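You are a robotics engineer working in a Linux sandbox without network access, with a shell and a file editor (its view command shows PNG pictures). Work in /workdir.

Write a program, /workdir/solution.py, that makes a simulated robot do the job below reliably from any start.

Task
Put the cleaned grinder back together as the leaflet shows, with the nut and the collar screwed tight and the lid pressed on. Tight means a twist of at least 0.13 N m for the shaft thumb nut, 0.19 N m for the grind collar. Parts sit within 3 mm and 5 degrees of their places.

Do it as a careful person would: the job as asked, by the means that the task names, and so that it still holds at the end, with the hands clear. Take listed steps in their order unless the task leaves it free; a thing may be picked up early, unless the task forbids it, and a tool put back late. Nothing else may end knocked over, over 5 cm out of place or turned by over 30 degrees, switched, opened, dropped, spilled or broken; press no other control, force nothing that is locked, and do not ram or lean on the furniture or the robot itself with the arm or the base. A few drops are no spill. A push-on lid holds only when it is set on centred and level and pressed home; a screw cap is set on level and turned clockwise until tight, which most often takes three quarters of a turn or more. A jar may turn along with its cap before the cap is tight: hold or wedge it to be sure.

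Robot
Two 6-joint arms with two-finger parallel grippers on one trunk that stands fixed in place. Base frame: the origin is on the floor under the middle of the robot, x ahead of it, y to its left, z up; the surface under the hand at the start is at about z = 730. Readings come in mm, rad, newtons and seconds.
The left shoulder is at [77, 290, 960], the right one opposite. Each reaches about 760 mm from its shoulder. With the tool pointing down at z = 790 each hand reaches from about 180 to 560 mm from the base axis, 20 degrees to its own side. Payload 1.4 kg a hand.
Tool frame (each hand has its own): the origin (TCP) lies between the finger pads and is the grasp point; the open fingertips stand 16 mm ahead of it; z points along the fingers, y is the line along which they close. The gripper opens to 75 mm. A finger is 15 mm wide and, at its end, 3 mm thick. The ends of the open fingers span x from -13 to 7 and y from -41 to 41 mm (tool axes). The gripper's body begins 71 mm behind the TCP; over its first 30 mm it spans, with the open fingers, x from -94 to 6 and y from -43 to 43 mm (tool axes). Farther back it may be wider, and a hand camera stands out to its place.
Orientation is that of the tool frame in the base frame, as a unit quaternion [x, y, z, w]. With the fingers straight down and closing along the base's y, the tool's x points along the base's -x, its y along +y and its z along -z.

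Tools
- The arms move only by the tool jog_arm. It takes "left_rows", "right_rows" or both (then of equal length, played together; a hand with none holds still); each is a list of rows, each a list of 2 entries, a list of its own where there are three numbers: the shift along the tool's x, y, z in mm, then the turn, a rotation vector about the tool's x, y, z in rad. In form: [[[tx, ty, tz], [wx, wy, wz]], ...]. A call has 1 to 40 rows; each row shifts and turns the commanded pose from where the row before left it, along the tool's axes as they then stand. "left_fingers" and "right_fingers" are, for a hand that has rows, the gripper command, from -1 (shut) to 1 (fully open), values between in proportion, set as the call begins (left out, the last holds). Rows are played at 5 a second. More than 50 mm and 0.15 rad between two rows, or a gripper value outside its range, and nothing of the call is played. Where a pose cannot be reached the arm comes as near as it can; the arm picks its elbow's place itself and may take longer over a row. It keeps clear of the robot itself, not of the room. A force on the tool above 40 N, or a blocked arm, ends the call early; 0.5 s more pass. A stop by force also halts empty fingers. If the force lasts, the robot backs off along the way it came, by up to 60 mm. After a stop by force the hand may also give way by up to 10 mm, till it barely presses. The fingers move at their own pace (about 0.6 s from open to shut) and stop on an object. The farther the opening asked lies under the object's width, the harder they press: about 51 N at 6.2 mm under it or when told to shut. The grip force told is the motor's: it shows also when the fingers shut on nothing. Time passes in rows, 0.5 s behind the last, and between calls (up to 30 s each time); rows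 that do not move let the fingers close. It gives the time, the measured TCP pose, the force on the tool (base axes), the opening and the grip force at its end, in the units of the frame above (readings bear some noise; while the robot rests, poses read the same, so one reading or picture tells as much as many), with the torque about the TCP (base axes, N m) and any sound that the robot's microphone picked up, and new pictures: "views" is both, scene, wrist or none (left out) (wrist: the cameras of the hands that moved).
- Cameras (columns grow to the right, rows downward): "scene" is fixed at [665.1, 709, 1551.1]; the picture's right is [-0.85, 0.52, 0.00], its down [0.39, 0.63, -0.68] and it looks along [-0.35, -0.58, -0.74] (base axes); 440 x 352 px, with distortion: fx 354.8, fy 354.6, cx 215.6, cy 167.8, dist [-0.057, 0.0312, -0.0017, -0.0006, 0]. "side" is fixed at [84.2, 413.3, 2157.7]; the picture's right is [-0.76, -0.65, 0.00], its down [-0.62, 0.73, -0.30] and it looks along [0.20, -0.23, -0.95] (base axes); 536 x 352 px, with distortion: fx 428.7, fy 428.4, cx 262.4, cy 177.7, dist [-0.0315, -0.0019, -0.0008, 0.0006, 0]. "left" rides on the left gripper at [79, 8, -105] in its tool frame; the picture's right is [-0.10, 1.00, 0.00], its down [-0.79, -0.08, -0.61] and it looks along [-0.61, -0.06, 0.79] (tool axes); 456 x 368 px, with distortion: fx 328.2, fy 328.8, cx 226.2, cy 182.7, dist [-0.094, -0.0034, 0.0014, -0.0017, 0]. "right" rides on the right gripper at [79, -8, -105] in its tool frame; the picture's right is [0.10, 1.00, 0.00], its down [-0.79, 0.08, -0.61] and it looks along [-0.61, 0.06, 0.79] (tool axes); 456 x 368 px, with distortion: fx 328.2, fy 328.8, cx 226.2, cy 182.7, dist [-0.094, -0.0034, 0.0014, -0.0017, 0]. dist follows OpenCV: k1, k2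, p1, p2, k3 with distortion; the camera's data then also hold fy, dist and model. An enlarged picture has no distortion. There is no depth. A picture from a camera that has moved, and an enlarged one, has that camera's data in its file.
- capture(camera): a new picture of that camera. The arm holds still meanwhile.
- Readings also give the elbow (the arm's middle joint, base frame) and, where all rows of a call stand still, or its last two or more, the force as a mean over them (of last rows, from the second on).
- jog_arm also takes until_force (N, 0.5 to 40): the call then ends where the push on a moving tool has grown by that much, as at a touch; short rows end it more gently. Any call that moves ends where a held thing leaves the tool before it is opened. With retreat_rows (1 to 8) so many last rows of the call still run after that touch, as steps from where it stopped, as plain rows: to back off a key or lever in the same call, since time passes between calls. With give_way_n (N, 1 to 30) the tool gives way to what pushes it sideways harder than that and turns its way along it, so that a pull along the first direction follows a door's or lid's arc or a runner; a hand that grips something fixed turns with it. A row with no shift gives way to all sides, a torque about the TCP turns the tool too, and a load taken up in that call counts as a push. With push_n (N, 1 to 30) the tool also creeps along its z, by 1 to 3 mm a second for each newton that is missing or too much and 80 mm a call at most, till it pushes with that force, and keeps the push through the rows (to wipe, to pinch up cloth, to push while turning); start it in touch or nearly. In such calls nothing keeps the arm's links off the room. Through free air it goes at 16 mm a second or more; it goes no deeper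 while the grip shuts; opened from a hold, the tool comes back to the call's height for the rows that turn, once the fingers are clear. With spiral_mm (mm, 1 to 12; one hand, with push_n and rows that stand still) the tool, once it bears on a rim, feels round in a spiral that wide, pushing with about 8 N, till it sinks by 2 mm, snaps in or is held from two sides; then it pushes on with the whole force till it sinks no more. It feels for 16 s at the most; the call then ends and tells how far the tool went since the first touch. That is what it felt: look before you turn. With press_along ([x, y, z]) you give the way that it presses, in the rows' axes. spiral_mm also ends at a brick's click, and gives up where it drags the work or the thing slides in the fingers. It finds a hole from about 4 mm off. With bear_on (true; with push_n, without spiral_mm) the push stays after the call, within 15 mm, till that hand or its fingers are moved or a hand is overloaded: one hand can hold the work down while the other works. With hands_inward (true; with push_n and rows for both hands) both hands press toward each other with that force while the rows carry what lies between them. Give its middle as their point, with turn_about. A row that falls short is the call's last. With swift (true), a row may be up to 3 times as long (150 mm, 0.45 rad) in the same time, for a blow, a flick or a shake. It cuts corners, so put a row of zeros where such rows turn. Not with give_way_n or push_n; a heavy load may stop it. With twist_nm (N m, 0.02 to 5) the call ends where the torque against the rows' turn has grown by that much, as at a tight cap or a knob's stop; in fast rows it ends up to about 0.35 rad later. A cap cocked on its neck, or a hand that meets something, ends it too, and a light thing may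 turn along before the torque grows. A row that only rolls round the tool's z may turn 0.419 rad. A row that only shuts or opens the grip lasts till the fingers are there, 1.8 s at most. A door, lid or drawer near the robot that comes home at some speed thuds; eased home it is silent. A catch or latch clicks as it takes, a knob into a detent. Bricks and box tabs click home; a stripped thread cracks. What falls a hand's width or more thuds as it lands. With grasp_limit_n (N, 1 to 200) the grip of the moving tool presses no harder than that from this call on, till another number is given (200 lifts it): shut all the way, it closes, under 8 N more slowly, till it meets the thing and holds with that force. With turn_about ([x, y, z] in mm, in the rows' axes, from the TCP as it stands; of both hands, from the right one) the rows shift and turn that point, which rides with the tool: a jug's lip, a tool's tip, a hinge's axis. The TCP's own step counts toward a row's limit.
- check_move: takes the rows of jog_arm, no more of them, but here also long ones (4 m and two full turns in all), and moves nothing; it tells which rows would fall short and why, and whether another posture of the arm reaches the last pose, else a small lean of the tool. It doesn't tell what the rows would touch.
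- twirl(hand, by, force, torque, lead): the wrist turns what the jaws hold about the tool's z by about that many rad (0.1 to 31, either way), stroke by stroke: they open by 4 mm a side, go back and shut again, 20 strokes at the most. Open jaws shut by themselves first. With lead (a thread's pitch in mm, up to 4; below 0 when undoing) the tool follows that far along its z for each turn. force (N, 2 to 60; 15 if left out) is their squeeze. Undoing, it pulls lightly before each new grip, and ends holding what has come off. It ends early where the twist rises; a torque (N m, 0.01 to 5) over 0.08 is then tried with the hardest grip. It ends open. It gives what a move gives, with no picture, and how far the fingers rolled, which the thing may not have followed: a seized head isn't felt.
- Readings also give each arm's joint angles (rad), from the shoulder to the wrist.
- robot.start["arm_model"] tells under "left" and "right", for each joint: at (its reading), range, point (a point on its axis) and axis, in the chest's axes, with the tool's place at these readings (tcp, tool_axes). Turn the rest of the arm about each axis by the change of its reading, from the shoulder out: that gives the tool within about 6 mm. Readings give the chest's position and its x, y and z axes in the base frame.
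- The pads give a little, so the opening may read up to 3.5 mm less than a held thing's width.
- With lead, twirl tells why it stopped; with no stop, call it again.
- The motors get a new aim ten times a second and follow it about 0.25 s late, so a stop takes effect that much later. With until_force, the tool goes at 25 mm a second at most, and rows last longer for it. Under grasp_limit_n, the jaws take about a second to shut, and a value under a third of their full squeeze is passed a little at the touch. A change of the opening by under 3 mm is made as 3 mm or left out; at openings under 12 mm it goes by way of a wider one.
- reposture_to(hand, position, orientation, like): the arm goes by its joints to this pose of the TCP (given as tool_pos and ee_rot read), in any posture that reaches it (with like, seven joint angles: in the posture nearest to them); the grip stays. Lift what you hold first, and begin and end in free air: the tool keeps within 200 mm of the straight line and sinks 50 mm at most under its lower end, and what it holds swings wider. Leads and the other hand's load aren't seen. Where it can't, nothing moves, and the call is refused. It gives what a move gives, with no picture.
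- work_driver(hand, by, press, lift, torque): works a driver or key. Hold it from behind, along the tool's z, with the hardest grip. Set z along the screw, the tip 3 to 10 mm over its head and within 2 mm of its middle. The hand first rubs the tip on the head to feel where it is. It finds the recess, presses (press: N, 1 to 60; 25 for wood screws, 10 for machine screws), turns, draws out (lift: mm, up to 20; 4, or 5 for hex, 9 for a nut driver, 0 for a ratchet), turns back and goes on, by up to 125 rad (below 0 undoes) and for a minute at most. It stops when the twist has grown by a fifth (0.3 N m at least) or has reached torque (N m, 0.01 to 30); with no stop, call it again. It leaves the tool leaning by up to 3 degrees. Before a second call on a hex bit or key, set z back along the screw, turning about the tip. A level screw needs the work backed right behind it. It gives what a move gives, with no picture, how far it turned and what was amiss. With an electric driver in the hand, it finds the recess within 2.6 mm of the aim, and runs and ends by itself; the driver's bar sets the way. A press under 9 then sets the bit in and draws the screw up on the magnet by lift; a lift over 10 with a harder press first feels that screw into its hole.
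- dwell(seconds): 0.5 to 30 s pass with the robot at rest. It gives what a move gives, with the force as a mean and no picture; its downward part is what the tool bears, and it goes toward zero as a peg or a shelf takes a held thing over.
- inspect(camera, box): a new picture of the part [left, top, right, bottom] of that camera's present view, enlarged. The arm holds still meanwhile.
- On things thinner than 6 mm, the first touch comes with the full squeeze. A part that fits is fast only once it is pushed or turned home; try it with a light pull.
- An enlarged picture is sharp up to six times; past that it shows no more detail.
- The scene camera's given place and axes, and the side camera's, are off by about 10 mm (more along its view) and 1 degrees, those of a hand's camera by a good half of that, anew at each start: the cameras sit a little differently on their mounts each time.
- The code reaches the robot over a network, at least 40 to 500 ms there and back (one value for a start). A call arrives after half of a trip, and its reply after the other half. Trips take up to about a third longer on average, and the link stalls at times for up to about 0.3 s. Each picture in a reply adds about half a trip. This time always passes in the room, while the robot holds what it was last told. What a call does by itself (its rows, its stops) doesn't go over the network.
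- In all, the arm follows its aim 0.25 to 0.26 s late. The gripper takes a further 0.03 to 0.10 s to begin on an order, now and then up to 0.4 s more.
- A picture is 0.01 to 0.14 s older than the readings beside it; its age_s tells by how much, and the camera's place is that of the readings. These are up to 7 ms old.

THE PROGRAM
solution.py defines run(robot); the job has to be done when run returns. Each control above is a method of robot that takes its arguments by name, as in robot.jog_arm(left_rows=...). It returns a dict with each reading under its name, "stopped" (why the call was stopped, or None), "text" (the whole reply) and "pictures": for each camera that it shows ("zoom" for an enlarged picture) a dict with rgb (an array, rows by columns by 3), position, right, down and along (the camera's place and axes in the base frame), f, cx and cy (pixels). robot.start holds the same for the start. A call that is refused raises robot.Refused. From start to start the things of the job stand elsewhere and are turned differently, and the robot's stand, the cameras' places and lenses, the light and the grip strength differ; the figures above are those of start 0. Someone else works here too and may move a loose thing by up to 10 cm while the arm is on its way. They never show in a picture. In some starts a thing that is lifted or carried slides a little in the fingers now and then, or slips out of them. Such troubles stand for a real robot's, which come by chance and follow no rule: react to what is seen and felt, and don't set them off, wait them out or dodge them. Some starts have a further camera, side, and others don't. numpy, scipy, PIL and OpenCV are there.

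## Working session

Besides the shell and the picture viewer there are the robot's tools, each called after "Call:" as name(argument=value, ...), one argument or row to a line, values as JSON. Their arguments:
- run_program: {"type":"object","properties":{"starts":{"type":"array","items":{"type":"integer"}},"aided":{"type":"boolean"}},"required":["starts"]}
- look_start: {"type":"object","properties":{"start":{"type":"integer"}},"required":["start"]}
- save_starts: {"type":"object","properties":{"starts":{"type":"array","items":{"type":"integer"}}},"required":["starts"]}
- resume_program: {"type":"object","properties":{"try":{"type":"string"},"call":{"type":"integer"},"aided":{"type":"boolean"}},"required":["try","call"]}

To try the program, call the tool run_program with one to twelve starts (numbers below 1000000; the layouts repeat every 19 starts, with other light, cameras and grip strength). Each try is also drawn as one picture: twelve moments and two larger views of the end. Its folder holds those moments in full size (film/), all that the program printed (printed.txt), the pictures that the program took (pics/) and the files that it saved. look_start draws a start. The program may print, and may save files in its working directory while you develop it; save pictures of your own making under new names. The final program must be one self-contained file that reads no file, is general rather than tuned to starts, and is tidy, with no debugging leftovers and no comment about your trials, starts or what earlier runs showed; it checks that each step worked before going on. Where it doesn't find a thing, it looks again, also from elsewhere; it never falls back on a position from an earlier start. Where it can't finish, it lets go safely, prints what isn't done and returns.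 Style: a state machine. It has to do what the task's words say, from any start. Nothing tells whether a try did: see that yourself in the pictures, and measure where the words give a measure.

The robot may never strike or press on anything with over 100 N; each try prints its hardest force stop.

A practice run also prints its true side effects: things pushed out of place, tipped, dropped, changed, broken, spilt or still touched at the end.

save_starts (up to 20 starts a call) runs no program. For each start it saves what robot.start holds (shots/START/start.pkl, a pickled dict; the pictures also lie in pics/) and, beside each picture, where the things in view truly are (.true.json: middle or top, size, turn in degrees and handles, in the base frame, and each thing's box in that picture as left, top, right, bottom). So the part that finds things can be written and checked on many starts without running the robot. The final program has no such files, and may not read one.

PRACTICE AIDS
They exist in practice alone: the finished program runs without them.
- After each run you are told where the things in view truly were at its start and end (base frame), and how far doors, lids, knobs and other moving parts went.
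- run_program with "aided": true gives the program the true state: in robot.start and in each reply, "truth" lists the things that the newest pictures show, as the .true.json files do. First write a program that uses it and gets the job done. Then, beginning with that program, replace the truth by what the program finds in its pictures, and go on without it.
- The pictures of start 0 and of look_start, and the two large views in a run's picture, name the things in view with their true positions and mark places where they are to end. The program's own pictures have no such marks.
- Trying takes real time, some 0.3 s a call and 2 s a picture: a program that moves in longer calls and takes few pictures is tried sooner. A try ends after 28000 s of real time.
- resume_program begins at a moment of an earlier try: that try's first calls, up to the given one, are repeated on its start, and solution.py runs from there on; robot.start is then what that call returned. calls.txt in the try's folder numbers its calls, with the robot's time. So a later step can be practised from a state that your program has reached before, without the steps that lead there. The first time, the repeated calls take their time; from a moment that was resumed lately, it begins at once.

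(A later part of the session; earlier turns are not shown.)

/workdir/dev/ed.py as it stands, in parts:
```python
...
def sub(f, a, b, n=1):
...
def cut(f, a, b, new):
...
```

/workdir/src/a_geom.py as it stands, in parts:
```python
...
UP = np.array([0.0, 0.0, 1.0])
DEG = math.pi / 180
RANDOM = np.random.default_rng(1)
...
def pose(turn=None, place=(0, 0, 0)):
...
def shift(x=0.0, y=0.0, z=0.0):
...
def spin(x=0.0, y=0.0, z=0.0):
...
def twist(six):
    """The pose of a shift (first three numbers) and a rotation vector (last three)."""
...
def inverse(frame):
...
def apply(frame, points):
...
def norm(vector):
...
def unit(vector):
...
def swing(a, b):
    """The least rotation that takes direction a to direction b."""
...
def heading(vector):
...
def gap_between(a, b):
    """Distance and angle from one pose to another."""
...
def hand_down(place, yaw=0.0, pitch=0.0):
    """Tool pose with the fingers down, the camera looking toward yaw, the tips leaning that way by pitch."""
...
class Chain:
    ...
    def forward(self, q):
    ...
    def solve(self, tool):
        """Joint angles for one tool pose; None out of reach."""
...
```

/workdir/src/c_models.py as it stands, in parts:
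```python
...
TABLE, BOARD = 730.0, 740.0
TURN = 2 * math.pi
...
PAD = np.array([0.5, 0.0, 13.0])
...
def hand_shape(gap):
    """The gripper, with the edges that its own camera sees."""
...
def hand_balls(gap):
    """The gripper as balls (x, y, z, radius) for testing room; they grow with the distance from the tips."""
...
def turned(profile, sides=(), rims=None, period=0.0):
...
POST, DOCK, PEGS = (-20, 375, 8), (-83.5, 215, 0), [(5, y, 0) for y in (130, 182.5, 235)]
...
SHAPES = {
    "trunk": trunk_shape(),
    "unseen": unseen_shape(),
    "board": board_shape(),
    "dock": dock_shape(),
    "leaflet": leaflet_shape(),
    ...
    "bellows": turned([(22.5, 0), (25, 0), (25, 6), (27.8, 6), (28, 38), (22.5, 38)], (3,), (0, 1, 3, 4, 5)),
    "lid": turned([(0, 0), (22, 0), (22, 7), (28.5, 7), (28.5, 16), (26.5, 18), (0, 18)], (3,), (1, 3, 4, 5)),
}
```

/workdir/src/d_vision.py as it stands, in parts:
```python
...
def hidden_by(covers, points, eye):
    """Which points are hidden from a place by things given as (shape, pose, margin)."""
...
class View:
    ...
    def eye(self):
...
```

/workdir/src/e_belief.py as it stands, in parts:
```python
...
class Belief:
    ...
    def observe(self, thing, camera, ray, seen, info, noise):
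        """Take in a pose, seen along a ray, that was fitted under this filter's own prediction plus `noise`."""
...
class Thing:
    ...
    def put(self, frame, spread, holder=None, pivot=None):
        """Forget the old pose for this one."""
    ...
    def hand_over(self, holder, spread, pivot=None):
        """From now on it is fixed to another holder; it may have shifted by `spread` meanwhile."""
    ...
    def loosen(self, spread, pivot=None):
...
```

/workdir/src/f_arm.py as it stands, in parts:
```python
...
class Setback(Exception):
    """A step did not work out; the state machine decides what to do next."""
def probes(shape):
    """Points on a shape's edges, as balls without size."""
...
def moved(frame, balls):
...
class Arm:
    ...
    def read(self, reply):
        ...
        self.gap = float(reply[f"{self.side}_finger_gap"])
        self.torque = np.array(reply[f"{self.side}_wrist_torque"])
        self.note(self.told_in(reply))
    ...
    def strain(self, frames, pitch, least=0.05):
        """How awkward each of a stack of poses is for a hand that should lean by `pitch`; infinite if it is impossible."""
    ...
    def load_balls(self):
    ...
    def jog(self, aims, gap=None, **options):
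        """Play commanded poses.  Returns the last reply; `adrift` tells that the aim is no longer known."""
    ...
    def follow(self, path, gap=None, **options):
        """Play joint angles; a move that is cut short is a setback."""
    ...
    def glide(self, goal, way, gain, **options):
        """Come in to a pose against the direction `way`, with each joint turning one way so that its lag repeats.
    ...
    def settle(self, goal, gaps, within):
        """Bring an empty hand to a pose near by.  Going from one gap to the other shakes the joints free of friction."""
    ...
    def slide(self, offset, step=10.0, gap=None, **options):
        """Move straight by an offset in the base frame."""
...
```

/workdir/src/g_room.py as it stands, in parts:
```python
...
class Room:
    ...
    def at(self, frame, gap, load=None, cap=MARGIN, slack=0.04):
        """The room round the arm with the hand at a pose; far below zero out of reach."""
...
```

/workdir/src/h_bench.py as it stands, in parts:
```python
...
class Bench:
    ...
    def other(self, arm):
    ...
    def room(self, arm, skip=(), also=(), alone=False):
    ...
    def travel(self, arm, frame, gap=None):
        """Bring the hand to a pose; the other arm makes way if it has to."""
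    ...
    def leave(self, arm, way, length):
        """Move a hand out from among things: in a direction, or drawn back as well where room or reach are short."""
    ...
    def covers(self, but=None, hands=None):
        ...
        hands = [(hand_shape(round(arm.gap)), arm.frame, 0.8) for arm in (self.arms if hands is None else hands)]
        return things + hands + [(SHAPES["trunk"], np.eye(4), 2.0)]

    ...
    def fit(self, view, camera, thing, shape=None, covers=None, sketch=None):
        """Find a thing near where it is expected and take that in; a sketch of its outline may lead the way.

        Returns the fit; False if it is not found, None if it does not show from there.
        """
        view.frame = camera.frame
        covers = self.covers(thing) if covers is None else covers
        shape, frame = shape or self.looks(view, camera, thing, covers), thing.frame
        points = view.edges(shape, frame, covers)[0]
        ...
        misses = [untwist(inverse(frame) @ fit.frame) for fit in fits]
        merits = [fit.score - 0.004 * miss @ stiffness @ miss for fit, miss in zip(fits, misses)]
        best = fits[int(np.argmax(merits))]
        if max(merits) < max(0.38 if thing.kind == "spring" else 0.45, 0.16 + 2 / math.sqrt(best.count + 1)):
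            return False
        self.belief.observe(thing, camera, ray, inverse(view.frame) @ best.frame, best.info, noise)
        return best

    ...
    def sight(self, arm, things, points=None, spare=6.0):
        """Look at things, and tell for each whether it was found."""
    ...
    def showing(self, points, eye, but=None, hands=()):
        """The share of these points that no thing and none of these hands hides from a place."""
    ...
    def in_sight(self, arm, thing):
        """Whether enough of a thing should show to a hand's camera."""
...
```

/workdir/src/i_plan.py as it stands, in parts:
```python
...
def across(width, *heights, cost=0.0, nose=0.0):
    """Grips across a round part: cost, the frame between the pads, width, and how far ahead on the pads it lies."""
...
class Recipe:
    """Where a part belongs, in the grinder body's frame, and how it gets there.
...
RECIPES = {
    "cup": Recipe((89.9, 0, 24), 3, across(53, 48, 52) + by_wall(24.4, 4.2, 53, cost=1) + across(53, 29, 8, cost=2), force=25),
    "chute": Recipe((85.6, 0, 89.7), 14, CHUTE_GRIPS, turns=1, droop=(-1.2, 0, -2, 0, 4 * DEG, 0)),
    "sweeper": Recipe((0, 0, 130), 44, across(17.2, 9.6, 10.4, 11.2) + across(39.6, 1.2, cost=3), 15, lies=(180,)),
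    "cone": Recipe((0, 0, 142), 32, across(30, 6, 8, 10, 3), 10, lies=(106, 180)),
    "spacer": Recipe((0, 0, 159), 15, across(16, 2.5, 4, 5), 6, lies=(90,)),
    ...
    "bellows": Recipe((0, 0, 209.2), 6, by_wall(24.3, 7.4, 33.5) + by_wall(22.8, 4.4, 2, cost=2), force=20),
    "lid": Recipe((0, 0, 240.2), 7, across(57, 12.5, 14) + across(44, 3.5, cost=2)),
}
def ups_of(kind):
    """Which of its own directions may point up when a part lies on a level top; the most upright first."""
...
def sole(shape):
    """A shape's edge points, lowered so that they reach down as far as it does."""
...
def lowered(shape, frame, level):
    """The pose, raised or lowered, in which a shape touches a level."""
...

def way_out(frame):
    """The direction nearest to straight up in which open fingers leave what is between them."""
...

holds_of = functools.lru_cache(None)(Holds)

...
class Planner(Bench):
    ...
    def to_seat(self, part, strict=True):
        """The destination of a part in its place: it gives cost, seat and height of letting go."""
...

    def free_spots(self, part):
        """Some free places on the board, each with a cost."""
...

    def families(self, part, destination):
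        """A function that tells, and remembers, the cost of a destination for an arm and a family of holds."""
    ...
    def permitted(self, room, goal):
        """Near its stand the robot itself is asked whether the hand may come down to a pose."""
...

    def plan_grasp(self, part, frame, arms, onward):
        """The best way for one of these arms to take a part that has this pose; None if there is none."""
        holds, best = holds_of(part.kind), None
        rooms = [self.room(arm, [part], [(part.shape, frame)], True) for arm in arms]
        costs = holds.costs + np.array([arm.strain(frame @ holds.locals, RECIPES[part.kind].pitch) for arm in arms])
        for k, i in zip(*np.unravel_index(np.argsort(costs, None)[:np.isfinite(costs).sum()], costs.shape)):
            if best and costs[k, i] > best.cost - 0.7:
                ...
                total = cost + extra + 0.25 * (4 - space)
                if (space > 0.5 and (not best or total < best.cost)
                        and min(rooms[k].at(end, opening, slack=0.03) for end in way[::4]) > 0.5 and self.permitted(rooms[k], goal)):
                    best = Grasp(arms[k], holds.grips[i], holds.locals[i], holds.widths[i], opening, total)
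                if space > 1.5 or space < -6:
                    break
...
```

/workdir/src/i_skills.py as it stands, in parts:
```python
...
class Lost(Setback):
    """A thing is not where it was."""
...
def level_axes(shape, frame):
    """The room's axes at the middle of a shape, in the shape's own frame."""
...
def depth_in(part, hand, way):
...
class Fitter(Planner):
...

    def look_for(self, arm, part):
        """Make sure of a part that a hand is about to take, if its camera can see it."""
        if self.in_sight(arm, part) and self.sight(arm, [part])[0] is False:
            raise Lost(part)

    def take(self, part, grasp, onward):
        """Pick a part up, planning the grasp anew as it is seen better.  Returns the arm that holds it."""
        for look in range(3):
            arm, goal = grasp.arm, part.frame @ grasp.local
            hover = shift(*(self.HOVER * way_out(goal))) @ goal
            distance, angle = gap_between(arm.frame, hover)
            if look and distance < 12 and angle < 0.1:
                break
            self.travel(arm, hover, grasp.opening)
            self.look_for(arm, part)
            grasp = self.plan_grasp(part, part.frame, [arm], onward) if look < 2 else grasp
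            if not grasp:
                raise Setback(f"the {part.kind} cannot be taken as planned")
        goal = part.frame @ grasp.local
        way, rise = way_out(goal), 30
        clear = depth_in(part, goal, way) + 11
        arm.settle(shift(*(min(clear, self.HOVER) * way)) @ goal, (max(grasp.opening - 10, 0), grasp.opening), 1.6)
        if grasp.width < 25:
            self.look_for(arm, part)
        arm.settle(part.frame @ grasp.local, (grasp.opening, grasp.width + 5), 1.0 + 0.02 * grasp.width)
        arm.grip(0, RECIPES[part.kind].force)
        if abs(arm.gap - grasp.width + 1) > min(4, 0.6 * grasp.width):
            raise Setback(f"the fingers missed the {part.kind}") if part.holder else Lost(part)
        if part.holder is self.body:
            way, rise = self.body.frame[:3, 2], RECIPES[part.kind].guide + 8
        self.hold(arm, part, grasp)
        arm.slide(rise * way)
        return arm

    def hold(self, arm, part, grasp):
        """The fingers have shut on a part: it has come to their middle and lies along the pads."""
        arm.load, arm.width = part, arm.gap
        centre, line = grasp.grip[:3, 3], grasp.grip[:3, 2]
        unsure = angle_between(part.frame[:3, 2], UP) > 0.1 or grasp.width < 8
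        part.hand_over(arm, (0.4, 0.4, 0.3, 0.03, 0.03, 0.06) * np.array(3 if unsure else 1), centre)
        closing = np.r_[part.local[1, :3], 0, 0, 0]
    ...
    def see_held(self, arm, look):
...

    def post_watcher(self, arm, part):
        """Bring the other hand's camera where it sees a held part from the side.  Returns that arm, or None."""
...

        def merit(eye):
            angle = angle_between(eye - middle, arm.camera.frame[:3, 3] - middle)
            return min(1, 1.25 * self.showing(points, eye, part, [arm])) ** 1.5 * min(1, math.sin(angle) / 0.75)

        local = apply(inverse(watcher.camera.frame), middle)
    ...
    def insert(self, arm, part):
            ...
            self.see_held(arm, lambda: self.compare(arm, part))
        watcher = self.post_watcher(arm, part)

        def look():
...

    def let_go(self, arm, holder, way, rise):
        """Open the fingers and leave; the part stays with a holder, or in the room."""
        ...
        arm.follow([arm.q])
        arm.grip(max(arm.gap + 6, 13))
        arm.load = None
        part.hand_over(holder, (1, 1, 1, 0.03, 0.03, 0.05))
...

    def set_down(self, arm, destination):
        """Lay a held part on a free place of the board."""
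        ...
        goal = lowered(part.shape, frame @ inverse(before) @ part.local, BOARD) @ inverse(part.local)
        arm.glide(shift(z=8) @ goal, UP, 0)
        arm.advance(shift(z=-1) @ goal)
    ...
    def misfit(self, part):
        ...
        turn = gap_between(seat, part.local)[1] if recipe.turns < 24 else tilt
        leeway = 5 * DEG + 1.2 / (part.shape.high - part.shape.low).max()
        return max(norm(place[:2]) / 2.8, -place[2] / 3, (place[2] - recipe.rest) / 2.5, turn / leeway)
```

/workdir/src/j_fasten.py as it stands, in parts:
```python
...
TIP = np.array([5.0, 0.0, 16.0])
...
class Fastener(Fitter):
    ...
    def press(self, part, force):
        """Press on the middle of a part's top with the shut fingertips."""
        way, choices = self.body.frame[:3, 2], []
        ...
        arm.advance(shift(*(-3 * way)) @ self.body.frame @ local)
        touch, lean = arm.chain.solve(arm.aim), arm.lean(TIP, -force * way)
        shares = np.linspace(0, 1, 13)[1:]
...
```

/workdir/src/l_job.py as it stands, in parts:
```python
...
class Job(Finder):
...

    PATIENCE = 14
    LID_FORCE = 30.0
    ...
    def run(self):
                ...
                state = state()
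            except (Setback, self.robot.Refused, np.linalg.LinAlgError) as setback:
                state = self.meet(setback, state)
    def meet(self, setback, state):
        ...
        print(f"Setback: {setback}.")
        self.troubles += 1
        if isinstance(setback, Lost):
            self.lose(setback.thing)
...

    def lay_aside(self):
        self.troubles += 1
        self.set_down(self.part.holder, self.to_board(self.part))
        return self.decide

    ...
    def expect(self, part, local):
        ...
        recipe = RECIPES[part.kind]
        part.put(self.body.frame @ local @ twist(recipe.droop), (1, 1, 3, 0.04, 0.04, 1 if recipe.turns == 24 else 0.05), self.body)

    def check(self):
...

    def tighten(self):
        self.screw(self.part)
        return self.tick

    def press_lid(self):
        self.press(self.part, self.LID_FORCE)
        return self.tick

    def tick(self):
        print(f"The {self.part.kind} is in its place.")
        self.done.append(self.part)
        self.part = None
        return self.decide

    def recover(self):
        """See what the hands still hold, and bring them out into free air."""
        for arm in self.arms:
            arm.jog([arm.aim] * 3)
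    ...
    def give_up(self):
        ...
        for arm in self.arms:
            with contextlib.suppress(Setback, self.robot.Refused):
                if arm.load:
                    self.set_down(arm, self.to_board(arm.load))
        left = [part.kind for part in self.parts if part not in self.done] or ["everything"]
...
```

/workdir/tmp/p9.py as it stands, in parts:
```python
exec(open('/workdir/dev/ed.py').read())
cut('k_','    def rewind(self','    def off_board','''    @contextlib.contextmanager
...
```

```bash
cd /workdir; cp -r src bak/src_1600; cat dev/ed.py; cat > /tmp/ed1.py <<'E'
exec(open('/workdir/dev/ed.py').read())
# lid, stand
sub('c_', '''turned([(0, 0), (22, 0), (22, 7), (28.5, 7), (28.5, 16), (26.5, 18), (0, 18)], (3,), (1, 3, 4, 5)),
}
''', '''turned([(0, 0), (21.5, 0), (21.5, 5), (28.5, 5), (28.5, 15), (26.5, 18), (0, 18)], (3,), (1, 3, 4, 5)),
}
# The stand as something that hides things: shape, pose and margin.
STAND = (SHAPES["trunk"], shift(6, 0, 7), 3.0)
''')
sub('h_', '[(SHAPES["trunk"], np.eye(4), 2.0)]', '[STAND]')
sub('k_', '(SHAPES["trunk"], np.eye(4), 2.0)]', 'STAND]')
sub('src/i_plan.py', '''"lid": Recipe((0, 0, 240.2), 7, across(57, 12.5, 14) + across(44, 3.5, cost=2)),''', '''"lid": Recipe((0, 0, 242.2), 5, across(57, 11.5, 13) + across(43, 2.5, cost=2), rest=1.4),''')
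# fits
sub('h_', '''        merits = [fit.score - 0.004 * miss @ stiffness @ miss for fit, miss in zip(fits, misses)]
        best = fits[int(np.argmax(merits))]
        if max(merits) < max(0.38 if thing.kind == "spring" else 0.45, 0.16 + 2 / math.sqrt(best.count + 1)):
            return False
        self.belief.observe(thing, camera, ray, inverse(view.frame) @ best.frame, best.info, noise)
''', '''        merits = [fit.score - (0.012 if coiled else 0.004) * miss @ stiffness @ miss for fit, miss in zip(fits, misses)]
        best = fits[int(np.argmax(merits))]
        if max(merits) < max(0.38 if coiled else 0.45, 0.16 + 2 / math.sqrt(best.count + 1)):
            return False
        self.belief.observe(thing, camera, ray, inverse(view.frame) @ best.frame, best.info, noise * (9 if coiled else 1))
''')
sub('h_', '''        Returns the fit; False if it is not found, None if it does not show from there.
        """
        view.frame = camera.frame
''', '''        Returns the fit; False if it is not found, None if it does not show from there.
        A spring's outline is trusted less, as each coil looks like the next.
        """
        view.frame, coiled = camera.frame, thing.kind == "spring"
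''')
# holds
P='src/i_plan.py'
cut(P, 'def way_out(frame):', 'holds_of =', '''def resting(shape, up):
    """The pose of a shape that lies over the origin with this side up."""
    return lowered(shape, pose(swing(up, UP)) @ shift(*-(shape.low + shape.high) / 2), 0)


def lowest(frames, balls):
    """For each pose, how far down these balls reach."""
    return (frames[..., 2, :3] @ balls[:, :3].T + frames[..., 2, 3:] - balls[:, 3]).min(axis=-1)


def way_out(frame):
    """The direction nearest to straight up in which open fingers leave what is between them."""
    return unit(UP - frame[2, 1] * frame[:3, 1])


class Holds:
    """All the ways to hold a kind of part.  Those that differ only by a turn that is all the same are one family."""

    SLACK = 0.05

    def __init__(self, kind):
        self.shape, recipe = SHAPES[kind], RECIPES[kind]
        yaws, pitches = range(1 if kind == "chute" else 24), np.arange(-180, 180, 5) * DEG
        rows = [(cost, spin(z=k * TURN / 24), grip, width, spin(y=math.pi - pitch) @ shift(*-PAD) @ shift(x=-nose),
                 (k - k % (24 // recipe.turns)) * len(pitches))
                for cost, grip, width, nose in recipe.grips for k in yaws for pitch in pitches]
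        self.costs, turns, grips, self.widths, hands, back = map(np.array, zip(*rows))
        self.grips, self.unturned, self.locals = turns @ grips, grips @ hands, turns @ grips @ hands
        self.families = np.arange(len(rows)) - back

    @functools.lru_cache(None)
    def closes(self, i):
        """Whether the pads are the first of the hand to meet the part."""
        balls = moved(self.locals[i], hand_balls(round(self.widths[i] + 1)))
        return (self.shape.distance(balls[:, :3], 40) - balls[:, 3]).min() > -1.3

    @functools.lru_cache(None)
    def usable(self, up):
        """The families of holds that leave the hand room over the board when the part lies with this side up."""
        goals = resting(self.shape, up) @ self.unturned
        return {i for i in set(self.families.tolist()) if goals[i, 2, 2] < -0.34 and abs(goals[i, 2, 1]) < 0.55
                and lowest(goals[i], hand_balls(round(self.widths[i] + 8))) > 0.5 and self.closes(i)}


class Pinches:
    """Rough holds on a part as it lies, with the pads anywhere on it; laid out like Holds."""

    SLACK = 0.01

    def __init__(self, part):
        shape, back, steps, rows = part.shape, inverse(part.frame), np.arange(-36, 37), []
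        points = RANDOM.uniform(shape.low, shape.high, (2000, 3))
        points = points[shape.distance(points) < 1]
        for point, yaw in itertools.product(apply(part.frame, points[:40]), np.arange(0, TURN, 10 * DEG)):
            line = apply(back @ hand_down(point, yaw), np.outer(steps, (0, 1, 0)))
            within = np.nonzero(shape.distance(line) < 3)[0][[0, -1]]
            grip, width = pose(back[:3, :3], line[within].mean(axis=0)) @ spin(z=yaw), within[1] - within[0]
            rows += [((width + norm(grip[:3, 3] - points.mean(axis=0))) / 12, grip, width,
                      grip @ spin(y=math.pi - pitch * DEG) @ shift(*-PAD)) for pitch in (-30, -15, 0, 15, 30, 37, 43, 48)]
        self.costs, self.grips, self.widths, self.locals = map(np.array, zip(*rows))
        self.families = np.arange(len(rows))


''')
cut(P, '    def free_spots(self, part):', '    def families(self', '''    def spots(self, part):
        """Places all over the board, and the cost of each for laying a part there."""
        places = apply(self.board.frame, np.mgrid[-115:116:23, -375:376:25, :1].reshape(3, -1).T)
        free = [thing.shape.distance(apply(inverse(thing.frame), places + 6 * UP), 150)
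                for thing in self.things if thing not in (part, self.board)]
        free = np.min(free + [cdist(places, apply(self.board.frame, [POST, *PEGS])).min(axis=1)], axis=0)
        free -= (part.shape.high - part.shape.low).max() / 2
        costs = np.maximum(0, 70 - free) / 30 + np.linalg.norm(places[:, :2] - (400, 0), axis=1) / 400
        return places, np.where(free > 15, costs, np.inf)

    def free_spots(self, part):
        """Some free places on the board that lie well apart, each with its cost."""
        (places, costs), spots = self.spots(part), []
        while len(spots) < 10 and costs.min() < np.inf:
            spots.append((costs.min(), places[costs.argmin()]))
            costs[np.linalg.norm(places - spots[-1][1], axis=1) < 85] = np.inf
        return spots

    def stages(self, part):
        """For each side that may be up: the cost of the detours that are still to come, and of the holds that lead on."""
        holds, ups, stages = holds_of(part.kind), ups_of(part.kind), {}
        ups = ups + [(-x, y, z) for x, y, z in ups if part.kind != "chute" and x > 0.1]
        onward = self.families(part, self.to_seat(part))
        for detours in range(len(ups)):
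            for up in ups:
                if up not in stages and any(onward(arm, i) < np.inf for i in holds.usable(up) for arm in self.arms):
                    stages[up] = detours * self.DETOUR, onward
            onward = functools.partial(lambda good, _, i: 0 if i in good else np.inf, set().union(*map(holds.usable, stages)))
        return {up: stages.get(up, (len(ups) * self.DETOUR, onward)) for up in ups}

    def to_board(self, part):
        """The destination of a part that is set down for a better grasp: it gives cost and pose."""
        stages, is_round = self.stages(part), part.kind != "chute"
        rows = [(cost + 0.7 * (1 - up[2]) + stages[up][0], shift(*place) @ spin(z=k * TURN / 24) @ resting(part.shape, up),
                 stages[up][1], k * (up[2] > 0.99))
                for cost, place in self.free_spots(part) for up in stages for k in range(24)]
        if not rows:
            return lambda *_: None
        costs, frames, onwards, back = map(np.array, zip(*rows))
        rooms = {arm: self.room(arm, [part], alone=True) for arm in self.arms}

        @functools.lru_cache(None)
        def further(i):
            grasp = self.plan_grasp(part, frames[i], self.arms, onwards[i])
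            return grasp.cost if grasp else self.DETOUR + 3

        def destination(arm, local, width):
            roll = spin(z=is_round * (TURN / 4 - heading(local[:3, 1])))
            goals, best = frames @ roll @ local, None
            totals = costs + arm.strain(goals, RECIPES[part.kind].pitch)
            totals[lowest(goals, hand_balls(round(width + 8))) < BOARD + 0.3] = np.inf
            for i in np.argsort(totals)[:np.isfinite(totals).sum()]:
                if best and totals[i] + 2 > best[0]:
                    break
                total = totals[i] + further(i - back[i])
                if (not best or total < best[0]) and min(rooms[arm].at(shift(z=z) @ goals[i], width + 8) for z in (6, 45)) > 5:
                    best = total, frames[i] @ roll
            return best

        return destination

    def plan_tug(self, arm):
        """How far a hand is to draw what it holds, straight and just over the board, to a freer place."""
        (places, costs), room = self.spots(arm.load), self.room(arm)
        offsets = (places - arm.load.middle) * (1, 1, 0)
        lengths = np.linalg.norm(offsets, axis=1)
        costs = np.where((lengths > 45) & (lengths < 220), costs + lengths / 100, np.inf)
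        for offset in offsets[np.argsort(costs)[:np.isfinite(costs).sum()]]:
            frames = [shift(*(share * offset)) @ arm.frame for share in np.linspace(1, 0.1, 12)]
            if all(room.at(frame, arm.gap, arm.load_balls(), 3, 0) > 2 for frame in frames):
                return offset
        raise Setback(f"no room to draw the {arm.load.kind} away")

''')
sub(P, '''    def plan_grasp(self, part, frame, arms, onward):
        """The best way for one of these arms to take a part that has this pose; None if there is none."""
        holds, best = holds_of(part.kind), None
        rooms = [self.room(arm, [part], [(part.shape, frame)], True) for arm in arms]
        costs = holds.costs + np.array([arm.strain(frame @ holds.locals, RECIPES[part.kind].pitch) for arm in arms])
''', '''    def plan_grasp(self, part, frame, arms, onward, holds=None):
        """The best way for one of these arms to take a part that has this pose; None if there is none."""
        holds, best = holds or holds_of(part.kind), None
        rooms = [self.room(arm, [part], [(part.shape, frame)], True) for arm in arms]
        costs = holds.costs + [arm.strain(frame @ holds.locals, RECIPES[part.kind].pitch, holds.SLACK) for arm in arms]
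''')
sub(P, '''                if (space > 0.5 and (not best or total < best.cost)
                        and min(rooms[k].at(end, opening, slack=0.03) for end in way[::4]) > 0.5 and self.permitted(rooms[k], goal)):
''', '''                if (space > 0.5 and (not best or total < best.cost)
                        and min(rooms[k].at(end, opening, slack=0.6 * holds.SLACK) for end in way[::4]) > 0.5
                        and self.permitted(rooms[k], goal)):
''')
# skills
S='src/i_skills.py'
cut(S, '    def look_for(self', '    def hold(self', '''    def look_for(self, arm, part):
        """Look at a part that a hand is about to take.  Tells whether it was found; None if the camera cannot see it."""
        return self.sight(arm, [part])[0] if self.in_sight(arm, part) else None

    def close_on(self, part, grasp, plan):
        """Shut the fingers on a part, with the grasp planned anew as it is seen better.  Returns that grasp."""
        seen = False
        for look in range(3):
            arm, goal = grasp.arm, part.frame @ grasp.local
            hover = shift(*(self.HOVER * way_out(goal))) @ goal
            distance, angle = gap_between(arm.frame, hover)
            if look and distance < 12 and angle < 0.1:
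                break
            self.travel(arm, hover, grasp.opening)
            found = self.look_for(arm, part)
            if found is False:
                raise Lost(part)
            seen, grasp = seen or found, plan([arm]) if look < 2 else grasp
            if not grasp:
                raise Setback(f"the {part.kind} cannot be taken as planned")
        goal = part.frame @ grasp.local
        clear = min(depth_in(part, goal, way_out(goal)) + 11, self.HOVER)
        arm.settle(shift(*(clear * way_out(goal))) @ goal, (max(grasp.opening - 10, 0), grasp.opening), 1.6)
        if (grasp.width < 25 or not seen) and self.look_for(arm, part) is False and not seen:
            raise Lost(part)
        arm.settle(part.frame @ grasp.local, (grasp.opening, grasp.width + 5), 1.0 + 0.02 * grasp.width)
        arm.grip(0, RECIPES[part.kind].force)
        return grasp

    def take(self, part, grasp, onward):
        """Pick a part up from the table or from the grinder."""
        grasp = self.close_on(part, grasp, lambda arms: self.plan_grasp(part, part.frame, arms, onward))
        arm, way, rise = grasp.arm, way_out(part.frame @ grasp.local), 30
        if abs(arm.gap - grasp.width + 1) > min(4, 0.6 * grasp.width):
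            raise Setback(f"the fingers missed the {part.kind}") if part.holder else Lost(part)
        if part.holder is self.body:
            way, rise = self.body.frame[:3, 2], RECIPES[part.kind].guide + 8
        self.hold(arm, part, grasp)
        arm.slide(rise * way)

    def tug(self, part):
        """Pinch a part that offers no proper grasp, and draw it to a freer place.  It may turn on the way."""
        pinches = Pinches(part)

        def plan(arms):
            return self.plan_grasp(part, part.frame, arms, lambda *_: 0, pinches)

        grasp = plan(self.arms)
        if not grasp or self.close_on(part, grasp, plan).arm.gap < 2:
            raise Lost(part)
        arm, rise = grasp.arm, BOARD + 9 - apply(part.frame, sole(part.shape))[:, 2].min()
        arm.load, arm.width = part, arm.gap
        part.hand_over(arm, (2, 2, 1, 0.1, 0.1, 0.2), level_axes(part.shape, part.frame))
        arm.slide(rise * UP + 5 * unit((arm.chain.base - part.middle) * (1, 1, 0)), 4)
        arm.slide(self.plan_tug(arm))
        arm.slide(-8 * UP, 4)
        self.let_go(arm, None, UP, 35, grasp.opening)

''')
cut(S, '    def post_watcher(self', '        def merit(eye):', '''    def post_watcher(self, arm, part, descent):
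        """Bring the other hand's camera where it sees a held part come down, from the side.  Returns that arm, or None."""
        watcher, middle = self.other(arm), part.middle
        points = apply(part.frame, probes(part.shape)[::3, :3])
        covers = self.covers(part, ()) + [(hand_shape(round(arm.gap)), shift(*descent) @ arm.frame, 0.8)]

''')
sub(S, '''            return min(1, 1.25 * self.showing(points, eye, part, [arm])) ** 1.5 * min(1, math.sin(angle) / 0.75)
''', '''            shown = (self.showing(points, eye, part, [arm]) + 2 * (1 - hidden_by(covers, points + descent, eye).mean())) / 3
            return min(1, 1.25 * shown) ** 1.5 * min(1, math.sin(angle) / 0.75)
''')
sub(S, '''        watcher = self.post_watcher(arm, part)
''', '''        watcher = self.post_watcher(arm, part, -arm.RUN_UP * way)
        if watcher and recipe.width < 25:
            self.compare(watcher, part)
''')
sub(S, '''    def let_go(self, arm, holder, way, rise):''', '''    def let_go(self, arm, holder, way, rise, opening=13):''')
sub(S, '''arm.grip(max(arm.gap + 6, 13))
        arm.load = None''', '''arm.grip(max(arm.gap + 6, opening))
        arm.load = None''')
cut(S, '    def set_down(self', '        arm.glide(shift(z=8)', '''    def set_down(self, part):
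        """Lay a held part on a free place of the board; it is let go askew if the hand has no room otherwise."""
        arm, destination = part.holder, self.to_board(part)
        for look in range(3):
            before, choices = part.local, []
            for lean in np.array([0, 6, -6, 12, -12, 30, -30, 50, -50]) * DEG:
                local = inverse(before) @ shift(*PAD) @ spin(y=lean) @ shift(*-PAD)
                way = (not choices or min(choices)[0] > 4 + 100 * lean ** 2) and destination(arm, local, arm.gap + 1)
                if way:
                    choices.append((way[0] + 100 * lean ** 2, lean, way[1], way[1] @ local))
            if not choices:
                raise Setback(f"no place to set the {part.kind} down")
            frame, goal = min(choices)[2:]
            self.travel(arm, shift(z=8 + arm.RUN_UP) @ lowered(part.shape, goal @ before, BOARD) @ inverse(before))
            with contextlib.suppress(Setback):
                self.see_held(arm, lambda: self.sight(arm, [part])[0])
            if gap_between(before, part.local)[1] < 0.1:
                break
        goal = lowered(part.shape, goal @ part.local, BOARD) @ inverse(part.local)
''')
sub(S, '''        leeway = 5 * DEG + 1.2 / (part.shape.high - part.shape.low).max()
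''', '''        leeway = 5 * DEG + 1.2 / (part.shape.high - part.shape.low).max()
        if part.kind == "spring":
            return max(norm(place[:2]) / 4.5, place[2] / 3, turn / (2 * leeway))
''')
# press
cut('j_', '        touch, lean = arm.chain.solve', None, '''        touch, push = arm.chain.solve(arm.aim), np.zeros(3)
        for _ in range(8):
            missing = (force + 2) * way - arm.force
            push = push + missing * min(1, 14 / norm(missing))
            path = np.linspace(arm.chain.solve(arm.aim), touch + arm.lean(TIP, -push), 6)[[1, 2, 3, 4, 5, 5, 5]]
            arm.jog([arm.chain.forward(q) for q in path])
            pressed = arm.force @ way
            if arm.adrift or pressed > force or norm(push) > 2.2 * force:
                break
        if not arm.adrift:
            arm.follow(np.linspace(arm.chain.solve(arm.aim), touch, 10)[1:])
        self.leave(arm, way, 30)
        if pressed < force - 3:
            raise Setback(f"the {part.kind} was not pressed hard enough")
''')
sub('j_', '''"""Press on the middle of a part's top with the shut fingertips."""''', '''"""Press on the middle of a part's top with the shut fingertips, harder and harder till the force is felt."""''')
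sub('f_', '''self.torque = np.array(reply[f"{self.side}_wrist_torque"])''', '''self.force = np.array(reply[f"{self.side}_contact_force"])''')
# job
J='l_'
sub(J, '''            except (Setback, self.robot.Refused, np.linalg.LinAlgError) as setback:''', '''            except Exception as setback:''')
sub(J, '''        if not grasp:
            raise Setback(f"no way to take the {part.kind}") if part.holder else Lost(part)
''', '''        if not grasp and part.holder:
            raise Setback(f"no way to take the {part.kind}")
        if not grasp:
            return self.draw_out
''')
sub(J, '''    def lay_aside(self):
        self.troubles += 1
        self.set_down(self.part.holder, self.to_board(self.part))
''', '''    def draw_out(self):
        self.troubles, self.direct = self.troubles + 1, False
        self.tug(self.part)
        return self.decide

    def lay_aside(self):
        self.troubles += 1
        self.set_down(self.part)
''')
sub(J, '''                    self.set_down(arm, self.to_board(arm.load))''', '''                    self.set_down(arm.load)''')
sub(J, '''        part.put(self.body.frame @ local @ twist(recipe.droop), (1, 1, 3, 0.04, 0.04, 1 if recipe.turns == 24 else 0.05), self.body)
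''', '''        spread = (1, 1, 1.3 if part.kind == "spring" else 3, 0.04, 0.04, 1 if recipe.turns == 24 else 0.05)
        part.put(self.body.frame @ local @ twist(recipe.droop), spread, self.body)
''')
cut(J, '    def tighten(self):', '    def tick(self):', '''    def tighten(self):
        self.screw(self.part)
        return self.verify

    def press_lid(self):
        self.press(self.part, self.LID_FORCE)
        return self.verify

    def verify(self):
        """A part that was screwed or pressed on has to be all the way down."""
        part = self.part
        part.loosen((0.5, 0.5, 1.5, 0.02, 0.02, 0.1), level_axes(part.shape, np.eye(4)))
        if self.confirm(part, 2) is False or self.misfit(part) > 1 or self.offset(part, self.nearest_seat(part))[0][2] > 2.5:
            raise Setback(f"the {part.kind} is not all the way down")
        return self.tick

''')
sub(J, '''        self.troubles += 1
        if isinstance(setback, Lost):''', '''        self.troubles += 3 if state == self.search else 1
        if isinstance(setback, Lost):''')
sub(J, 'PATIENCE = 14', 'PATIENCE = 18')
sub(J, "contextlib.suppress(Setback, self.robot.Refused)", "contextlib.suppress(Exception)", 0)
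E
python3 /tmp/ed1.py; grep -n "torque" src/*.py dev/dbg.py dev/e_job.py | cut -c1-200; sed -n 60,96p dev/dbg.py
```

```text
import os; os.chdir('/workdir')
def sub(f, a, b, n=1):
    f = f if '/' in f else [os.path.join('src', x) for x in sorted(os.listdir('src')) if x.startswith(f)][0]
    s=open(f).read(); assert a in s, (f, a[:80]); open(f,'w').write(s.replace(a,b) if n==0 else s.replace(a,b,n))
def cut(f, a, b, new):
    f = f if '/' in f else [os.path.join('src', x) for x in sorted(os.listdir('src')) if x.startswith(f)][0]
    s=open(f).read(); i=s.index(a); j=s.index(b,i) if b else len(s); open(f,'w').write(s[:i]+new+s[j:])
src/f_arm.py:291:        torques = (np.cross(apply(self.told, point) - points, force) * axes).sum(axis=1) / 1000
src/f_arm.py:292:        return torques * (1 / self.STIFFNESS + np.r_[0, self.SAG, 0])
dev/dbg.py:100:traced(Fastener, 'lag', lambda s, r, t, arm: once('%.2f T %s gap %.1f' % (r / DEG, arm.torque, arm.gap)))
dev/dbg.py:108:    if not self.adrift: DBG['wrench'].append((self.side, self.chain.solve(self.aim), self.q, reply[self.side + '_contact_force'], self.torque))
    DBG['log'].append(dict(n=v.n, kind=label, pic=dict(jpg=jpg(v), f=v.f, cx=v.middle[0], cy=v.middle[1], position=v.eye.copy(), right=v.frame[:3, 0], down=v.frame[:3, 1], along=v.frame[:3, 2]), hands=[(a.gap, a.frame) for a in bench.arms], things=[(t.kind, t.frame) for t in bench.things], truth=DBG['truth']))
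    return v
def save_log(): pickle.dump(DBG['log'], open('log.pkl', 'wb'))
def from_truth(bench, truth):
    out = {}
    for t in truth:
        kind = [k for k, n in NAMES.items() if n == t['name']]
        if not kind: continue
        kind = kind[0]; S = SHAPES[kind]; tl = 0.002 if t['tilt'] < 1 else 0.3
        if kind == 'body': F = shift(*t['centre']) @ spin(z=(t['yaw'] - 90) * DEG) @ shift(-38.7, 0, -87); sp = [5, 5, .3 if t['tilt'] < 1 else 5, tl / 3, tl / 3, 0.03]
        else:
            F = shift(*t['centre']) @ spin(z=t['yaw'] * DEG) @ shift(z=-(S.low[2] + S.high[2]) / 2); sp = [4, 4, .3 if t['tilt'] < 1 else 3, tl, tl, 0.5]
        th = bench.add(kind, F, sp); out.setdefault(kind, []).append(th)
        if kind == 'spacer' and abs(t['centre'][2] - 750) < 1: out['board'] = [bench.add('board', shift(t['centre'][0] + 20, t['centre'][1] - 375, 740), [3, 3, .1, .001, .001, .01])]
    return out
def traced(cls, name, show):
    f = getattr(cls, name)
    def g(self, *a, **k):
        t = time.process_time(); r = f(self, *a, **k); x = show(self, r, time.process_time() - t, *a, **k)
        if x is not None: print('   ' + name, x)
        return r
    setattr(cls, name, g)
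traced(Arm, 'glide', lambda s, r, t, goal, way, gain, **k: 'miss %s bias %s' % (goal[:3, 3] - s.frame[:3, 3], s.bias))
traced(Arm, 'advance', lambda s, r, t, goal, *a, **k: 'miss %s' % (goal[:3, 3] - s.frame[:3, 3]))
traced(Arm, 'wiggle', lambda s, r, t, goal, *a, **k: 'miss %s' % (goal[:3, 3] - s.frame[:3, 3]))
traced(Arm, 'settle', lambda s, r, t, goal, *a, **k: 'miss %s bias %s' % (goal[:3, 3] - s.frame[:3, 3], s.bias))
traced(Arm, 'grip', lambda s, r, t, *a, **k: '%s -> %.1f read-aim %s' % (a, s.gap, s.told[:3, 3] - s.aim[:3, 3]))
def once(x):
    if x != DBG.get('once'): DBG['once'] = x; return x
traced(Fitter, 'offset', lambda s, r, t, *a: once('%s tilt %.1f' % (r[0], r[1] / DEG)))
traced(Planner, 'plan_grasp', lambda s, g, t, part, F, *a: None if norm(F - part.frame) > 1e-6 else '%.1fs %s' % (t, g and (g.arm.side, round(float(g.cost), 2), float(g.width), float(g.opening), 'pitch %.0f/%.0f' % (angle_between((F @ g.local)[:3, 2], -UP) / DEG, angle_between(g.local[:3, 2], -UP) / DEG), 'pad %s' % apply(g.local, PAD))))
class Pk(pickle.Pickler):
    def persistent_id(s, o): return 'robot' if isinstance(o, Spy) else (('trunk' if o is SHAPES['trunk'] else 'hand') + '!') if isinstance(o, Shape) else o.__name__ if isinstance(o, type) and globals().get(o.__name__) is o else None
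def checkpoint(b, tag):
    with open('cp_%s.pkl' % tag, 'wb') as f: Pk(f).dump(b)
    say('CHECKPOINT', tag, 'call', DBG['calls'], stamp())
def restore(robot, path):
```

```bash
cd /workdir && ls && wc -l src/*.py dev/*.py && cat dev/build.sh && cat dev/x.py
```

```text
__pycache__
bak
dev
pics
runs
shots
solution.py
src
start0
tmp
truth_all.txt
   175 src/a_geom.py
   203 src/b_shape.py
   202 src/c_models.py
   245 src/d_vision.py
   130 src/e_belief.py
   292 src/f_arm.py
    91 src/g_room.py
   218 src/h_bench.py
   320 src/i_plan.py
   261 src/i_skills.py
   166 src/j_fasten.py
   392 src/k_find.py
   190 src/l_job.py
    46 dev/base0.py
    10 dev/crop.py
   110 dev/dbg.py
    58 dev/e_asm.py
    37 dev/e_body.py
    18 dev/e_common.py
    15 dev/e_creep.py
    23 dev/e_find.py
    21 dev/e_fric.py
    36 dev/e_glide.py
    52 dev/e_job.py
    25 dev/e_nut.py
    40 dev/e_self.py
    14 dev/e_sink.py
    19 dev/e_survey.py
     7 dev/ed.py
    19 dev/kin0.py
    11 dev/lg.py
     4 dev/load.py
    41 dev/m_body.py
    19 dev/m_body2.py
    18 dev/m_body3.py
     9 dev/m_body4.py
    15 dev/m_cal.py
    34 dev/m_cal2.py
    18 dev/m_cal3.py
    41 dev/m_cal4.py
    19 dev/m_chute.py
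    44 dev/m_fing.py
    15 dev/m_fing2.py
    42 dev/m_fing3.py
    12 dev/m_fing4.py
    12 dev/m_k.py
    37 dev/m_one.py
    46 dev/m_parts.py
    23 dev/m_self.py
    39 dev/m_self2.py
     9 dev/m_sp.py
    49 dev/m_tri.py
   104 dev/meas.py
    17 dev/mont.py
     8 dev/o_board.py
    14 dev/o_cover.py
    12 dev/o_feas.py
    30 dev/o_find.py
    13 dev/o_spring.py
    16 dev/off.py
    20 dev/ol.py
     8 dev/pans.py
    25 dev/plotlay.py
    10 dev/sheet.py
     3 dev/short.py
    10 dev/showlog.py
    31 dev/sv.py
    16 dev/t.py
     9 dev/truth.py
     4 dev/wrap0.py
     7 dev/x.py
    44 dev/x0.py
  4393 total
#!/bin/bash
# usage: build.sh [dev files...]  -> solution.py
cd /workdir; cat src/*.py > solution.py
for f in "$@"; do cat dev/$f.py >> solution.py; done
python3 -m py_compile solution.py && wc -l solution.py
LIMIT = 2400
STOP_AFTER = None
SAVE_SEARCH = False
def work(robot):
    j = restore(robot, '/workdir/runs/040_start2/cp_14.pkl')
    for a in j.arms: a.squash = 1.0
    j.run()
```

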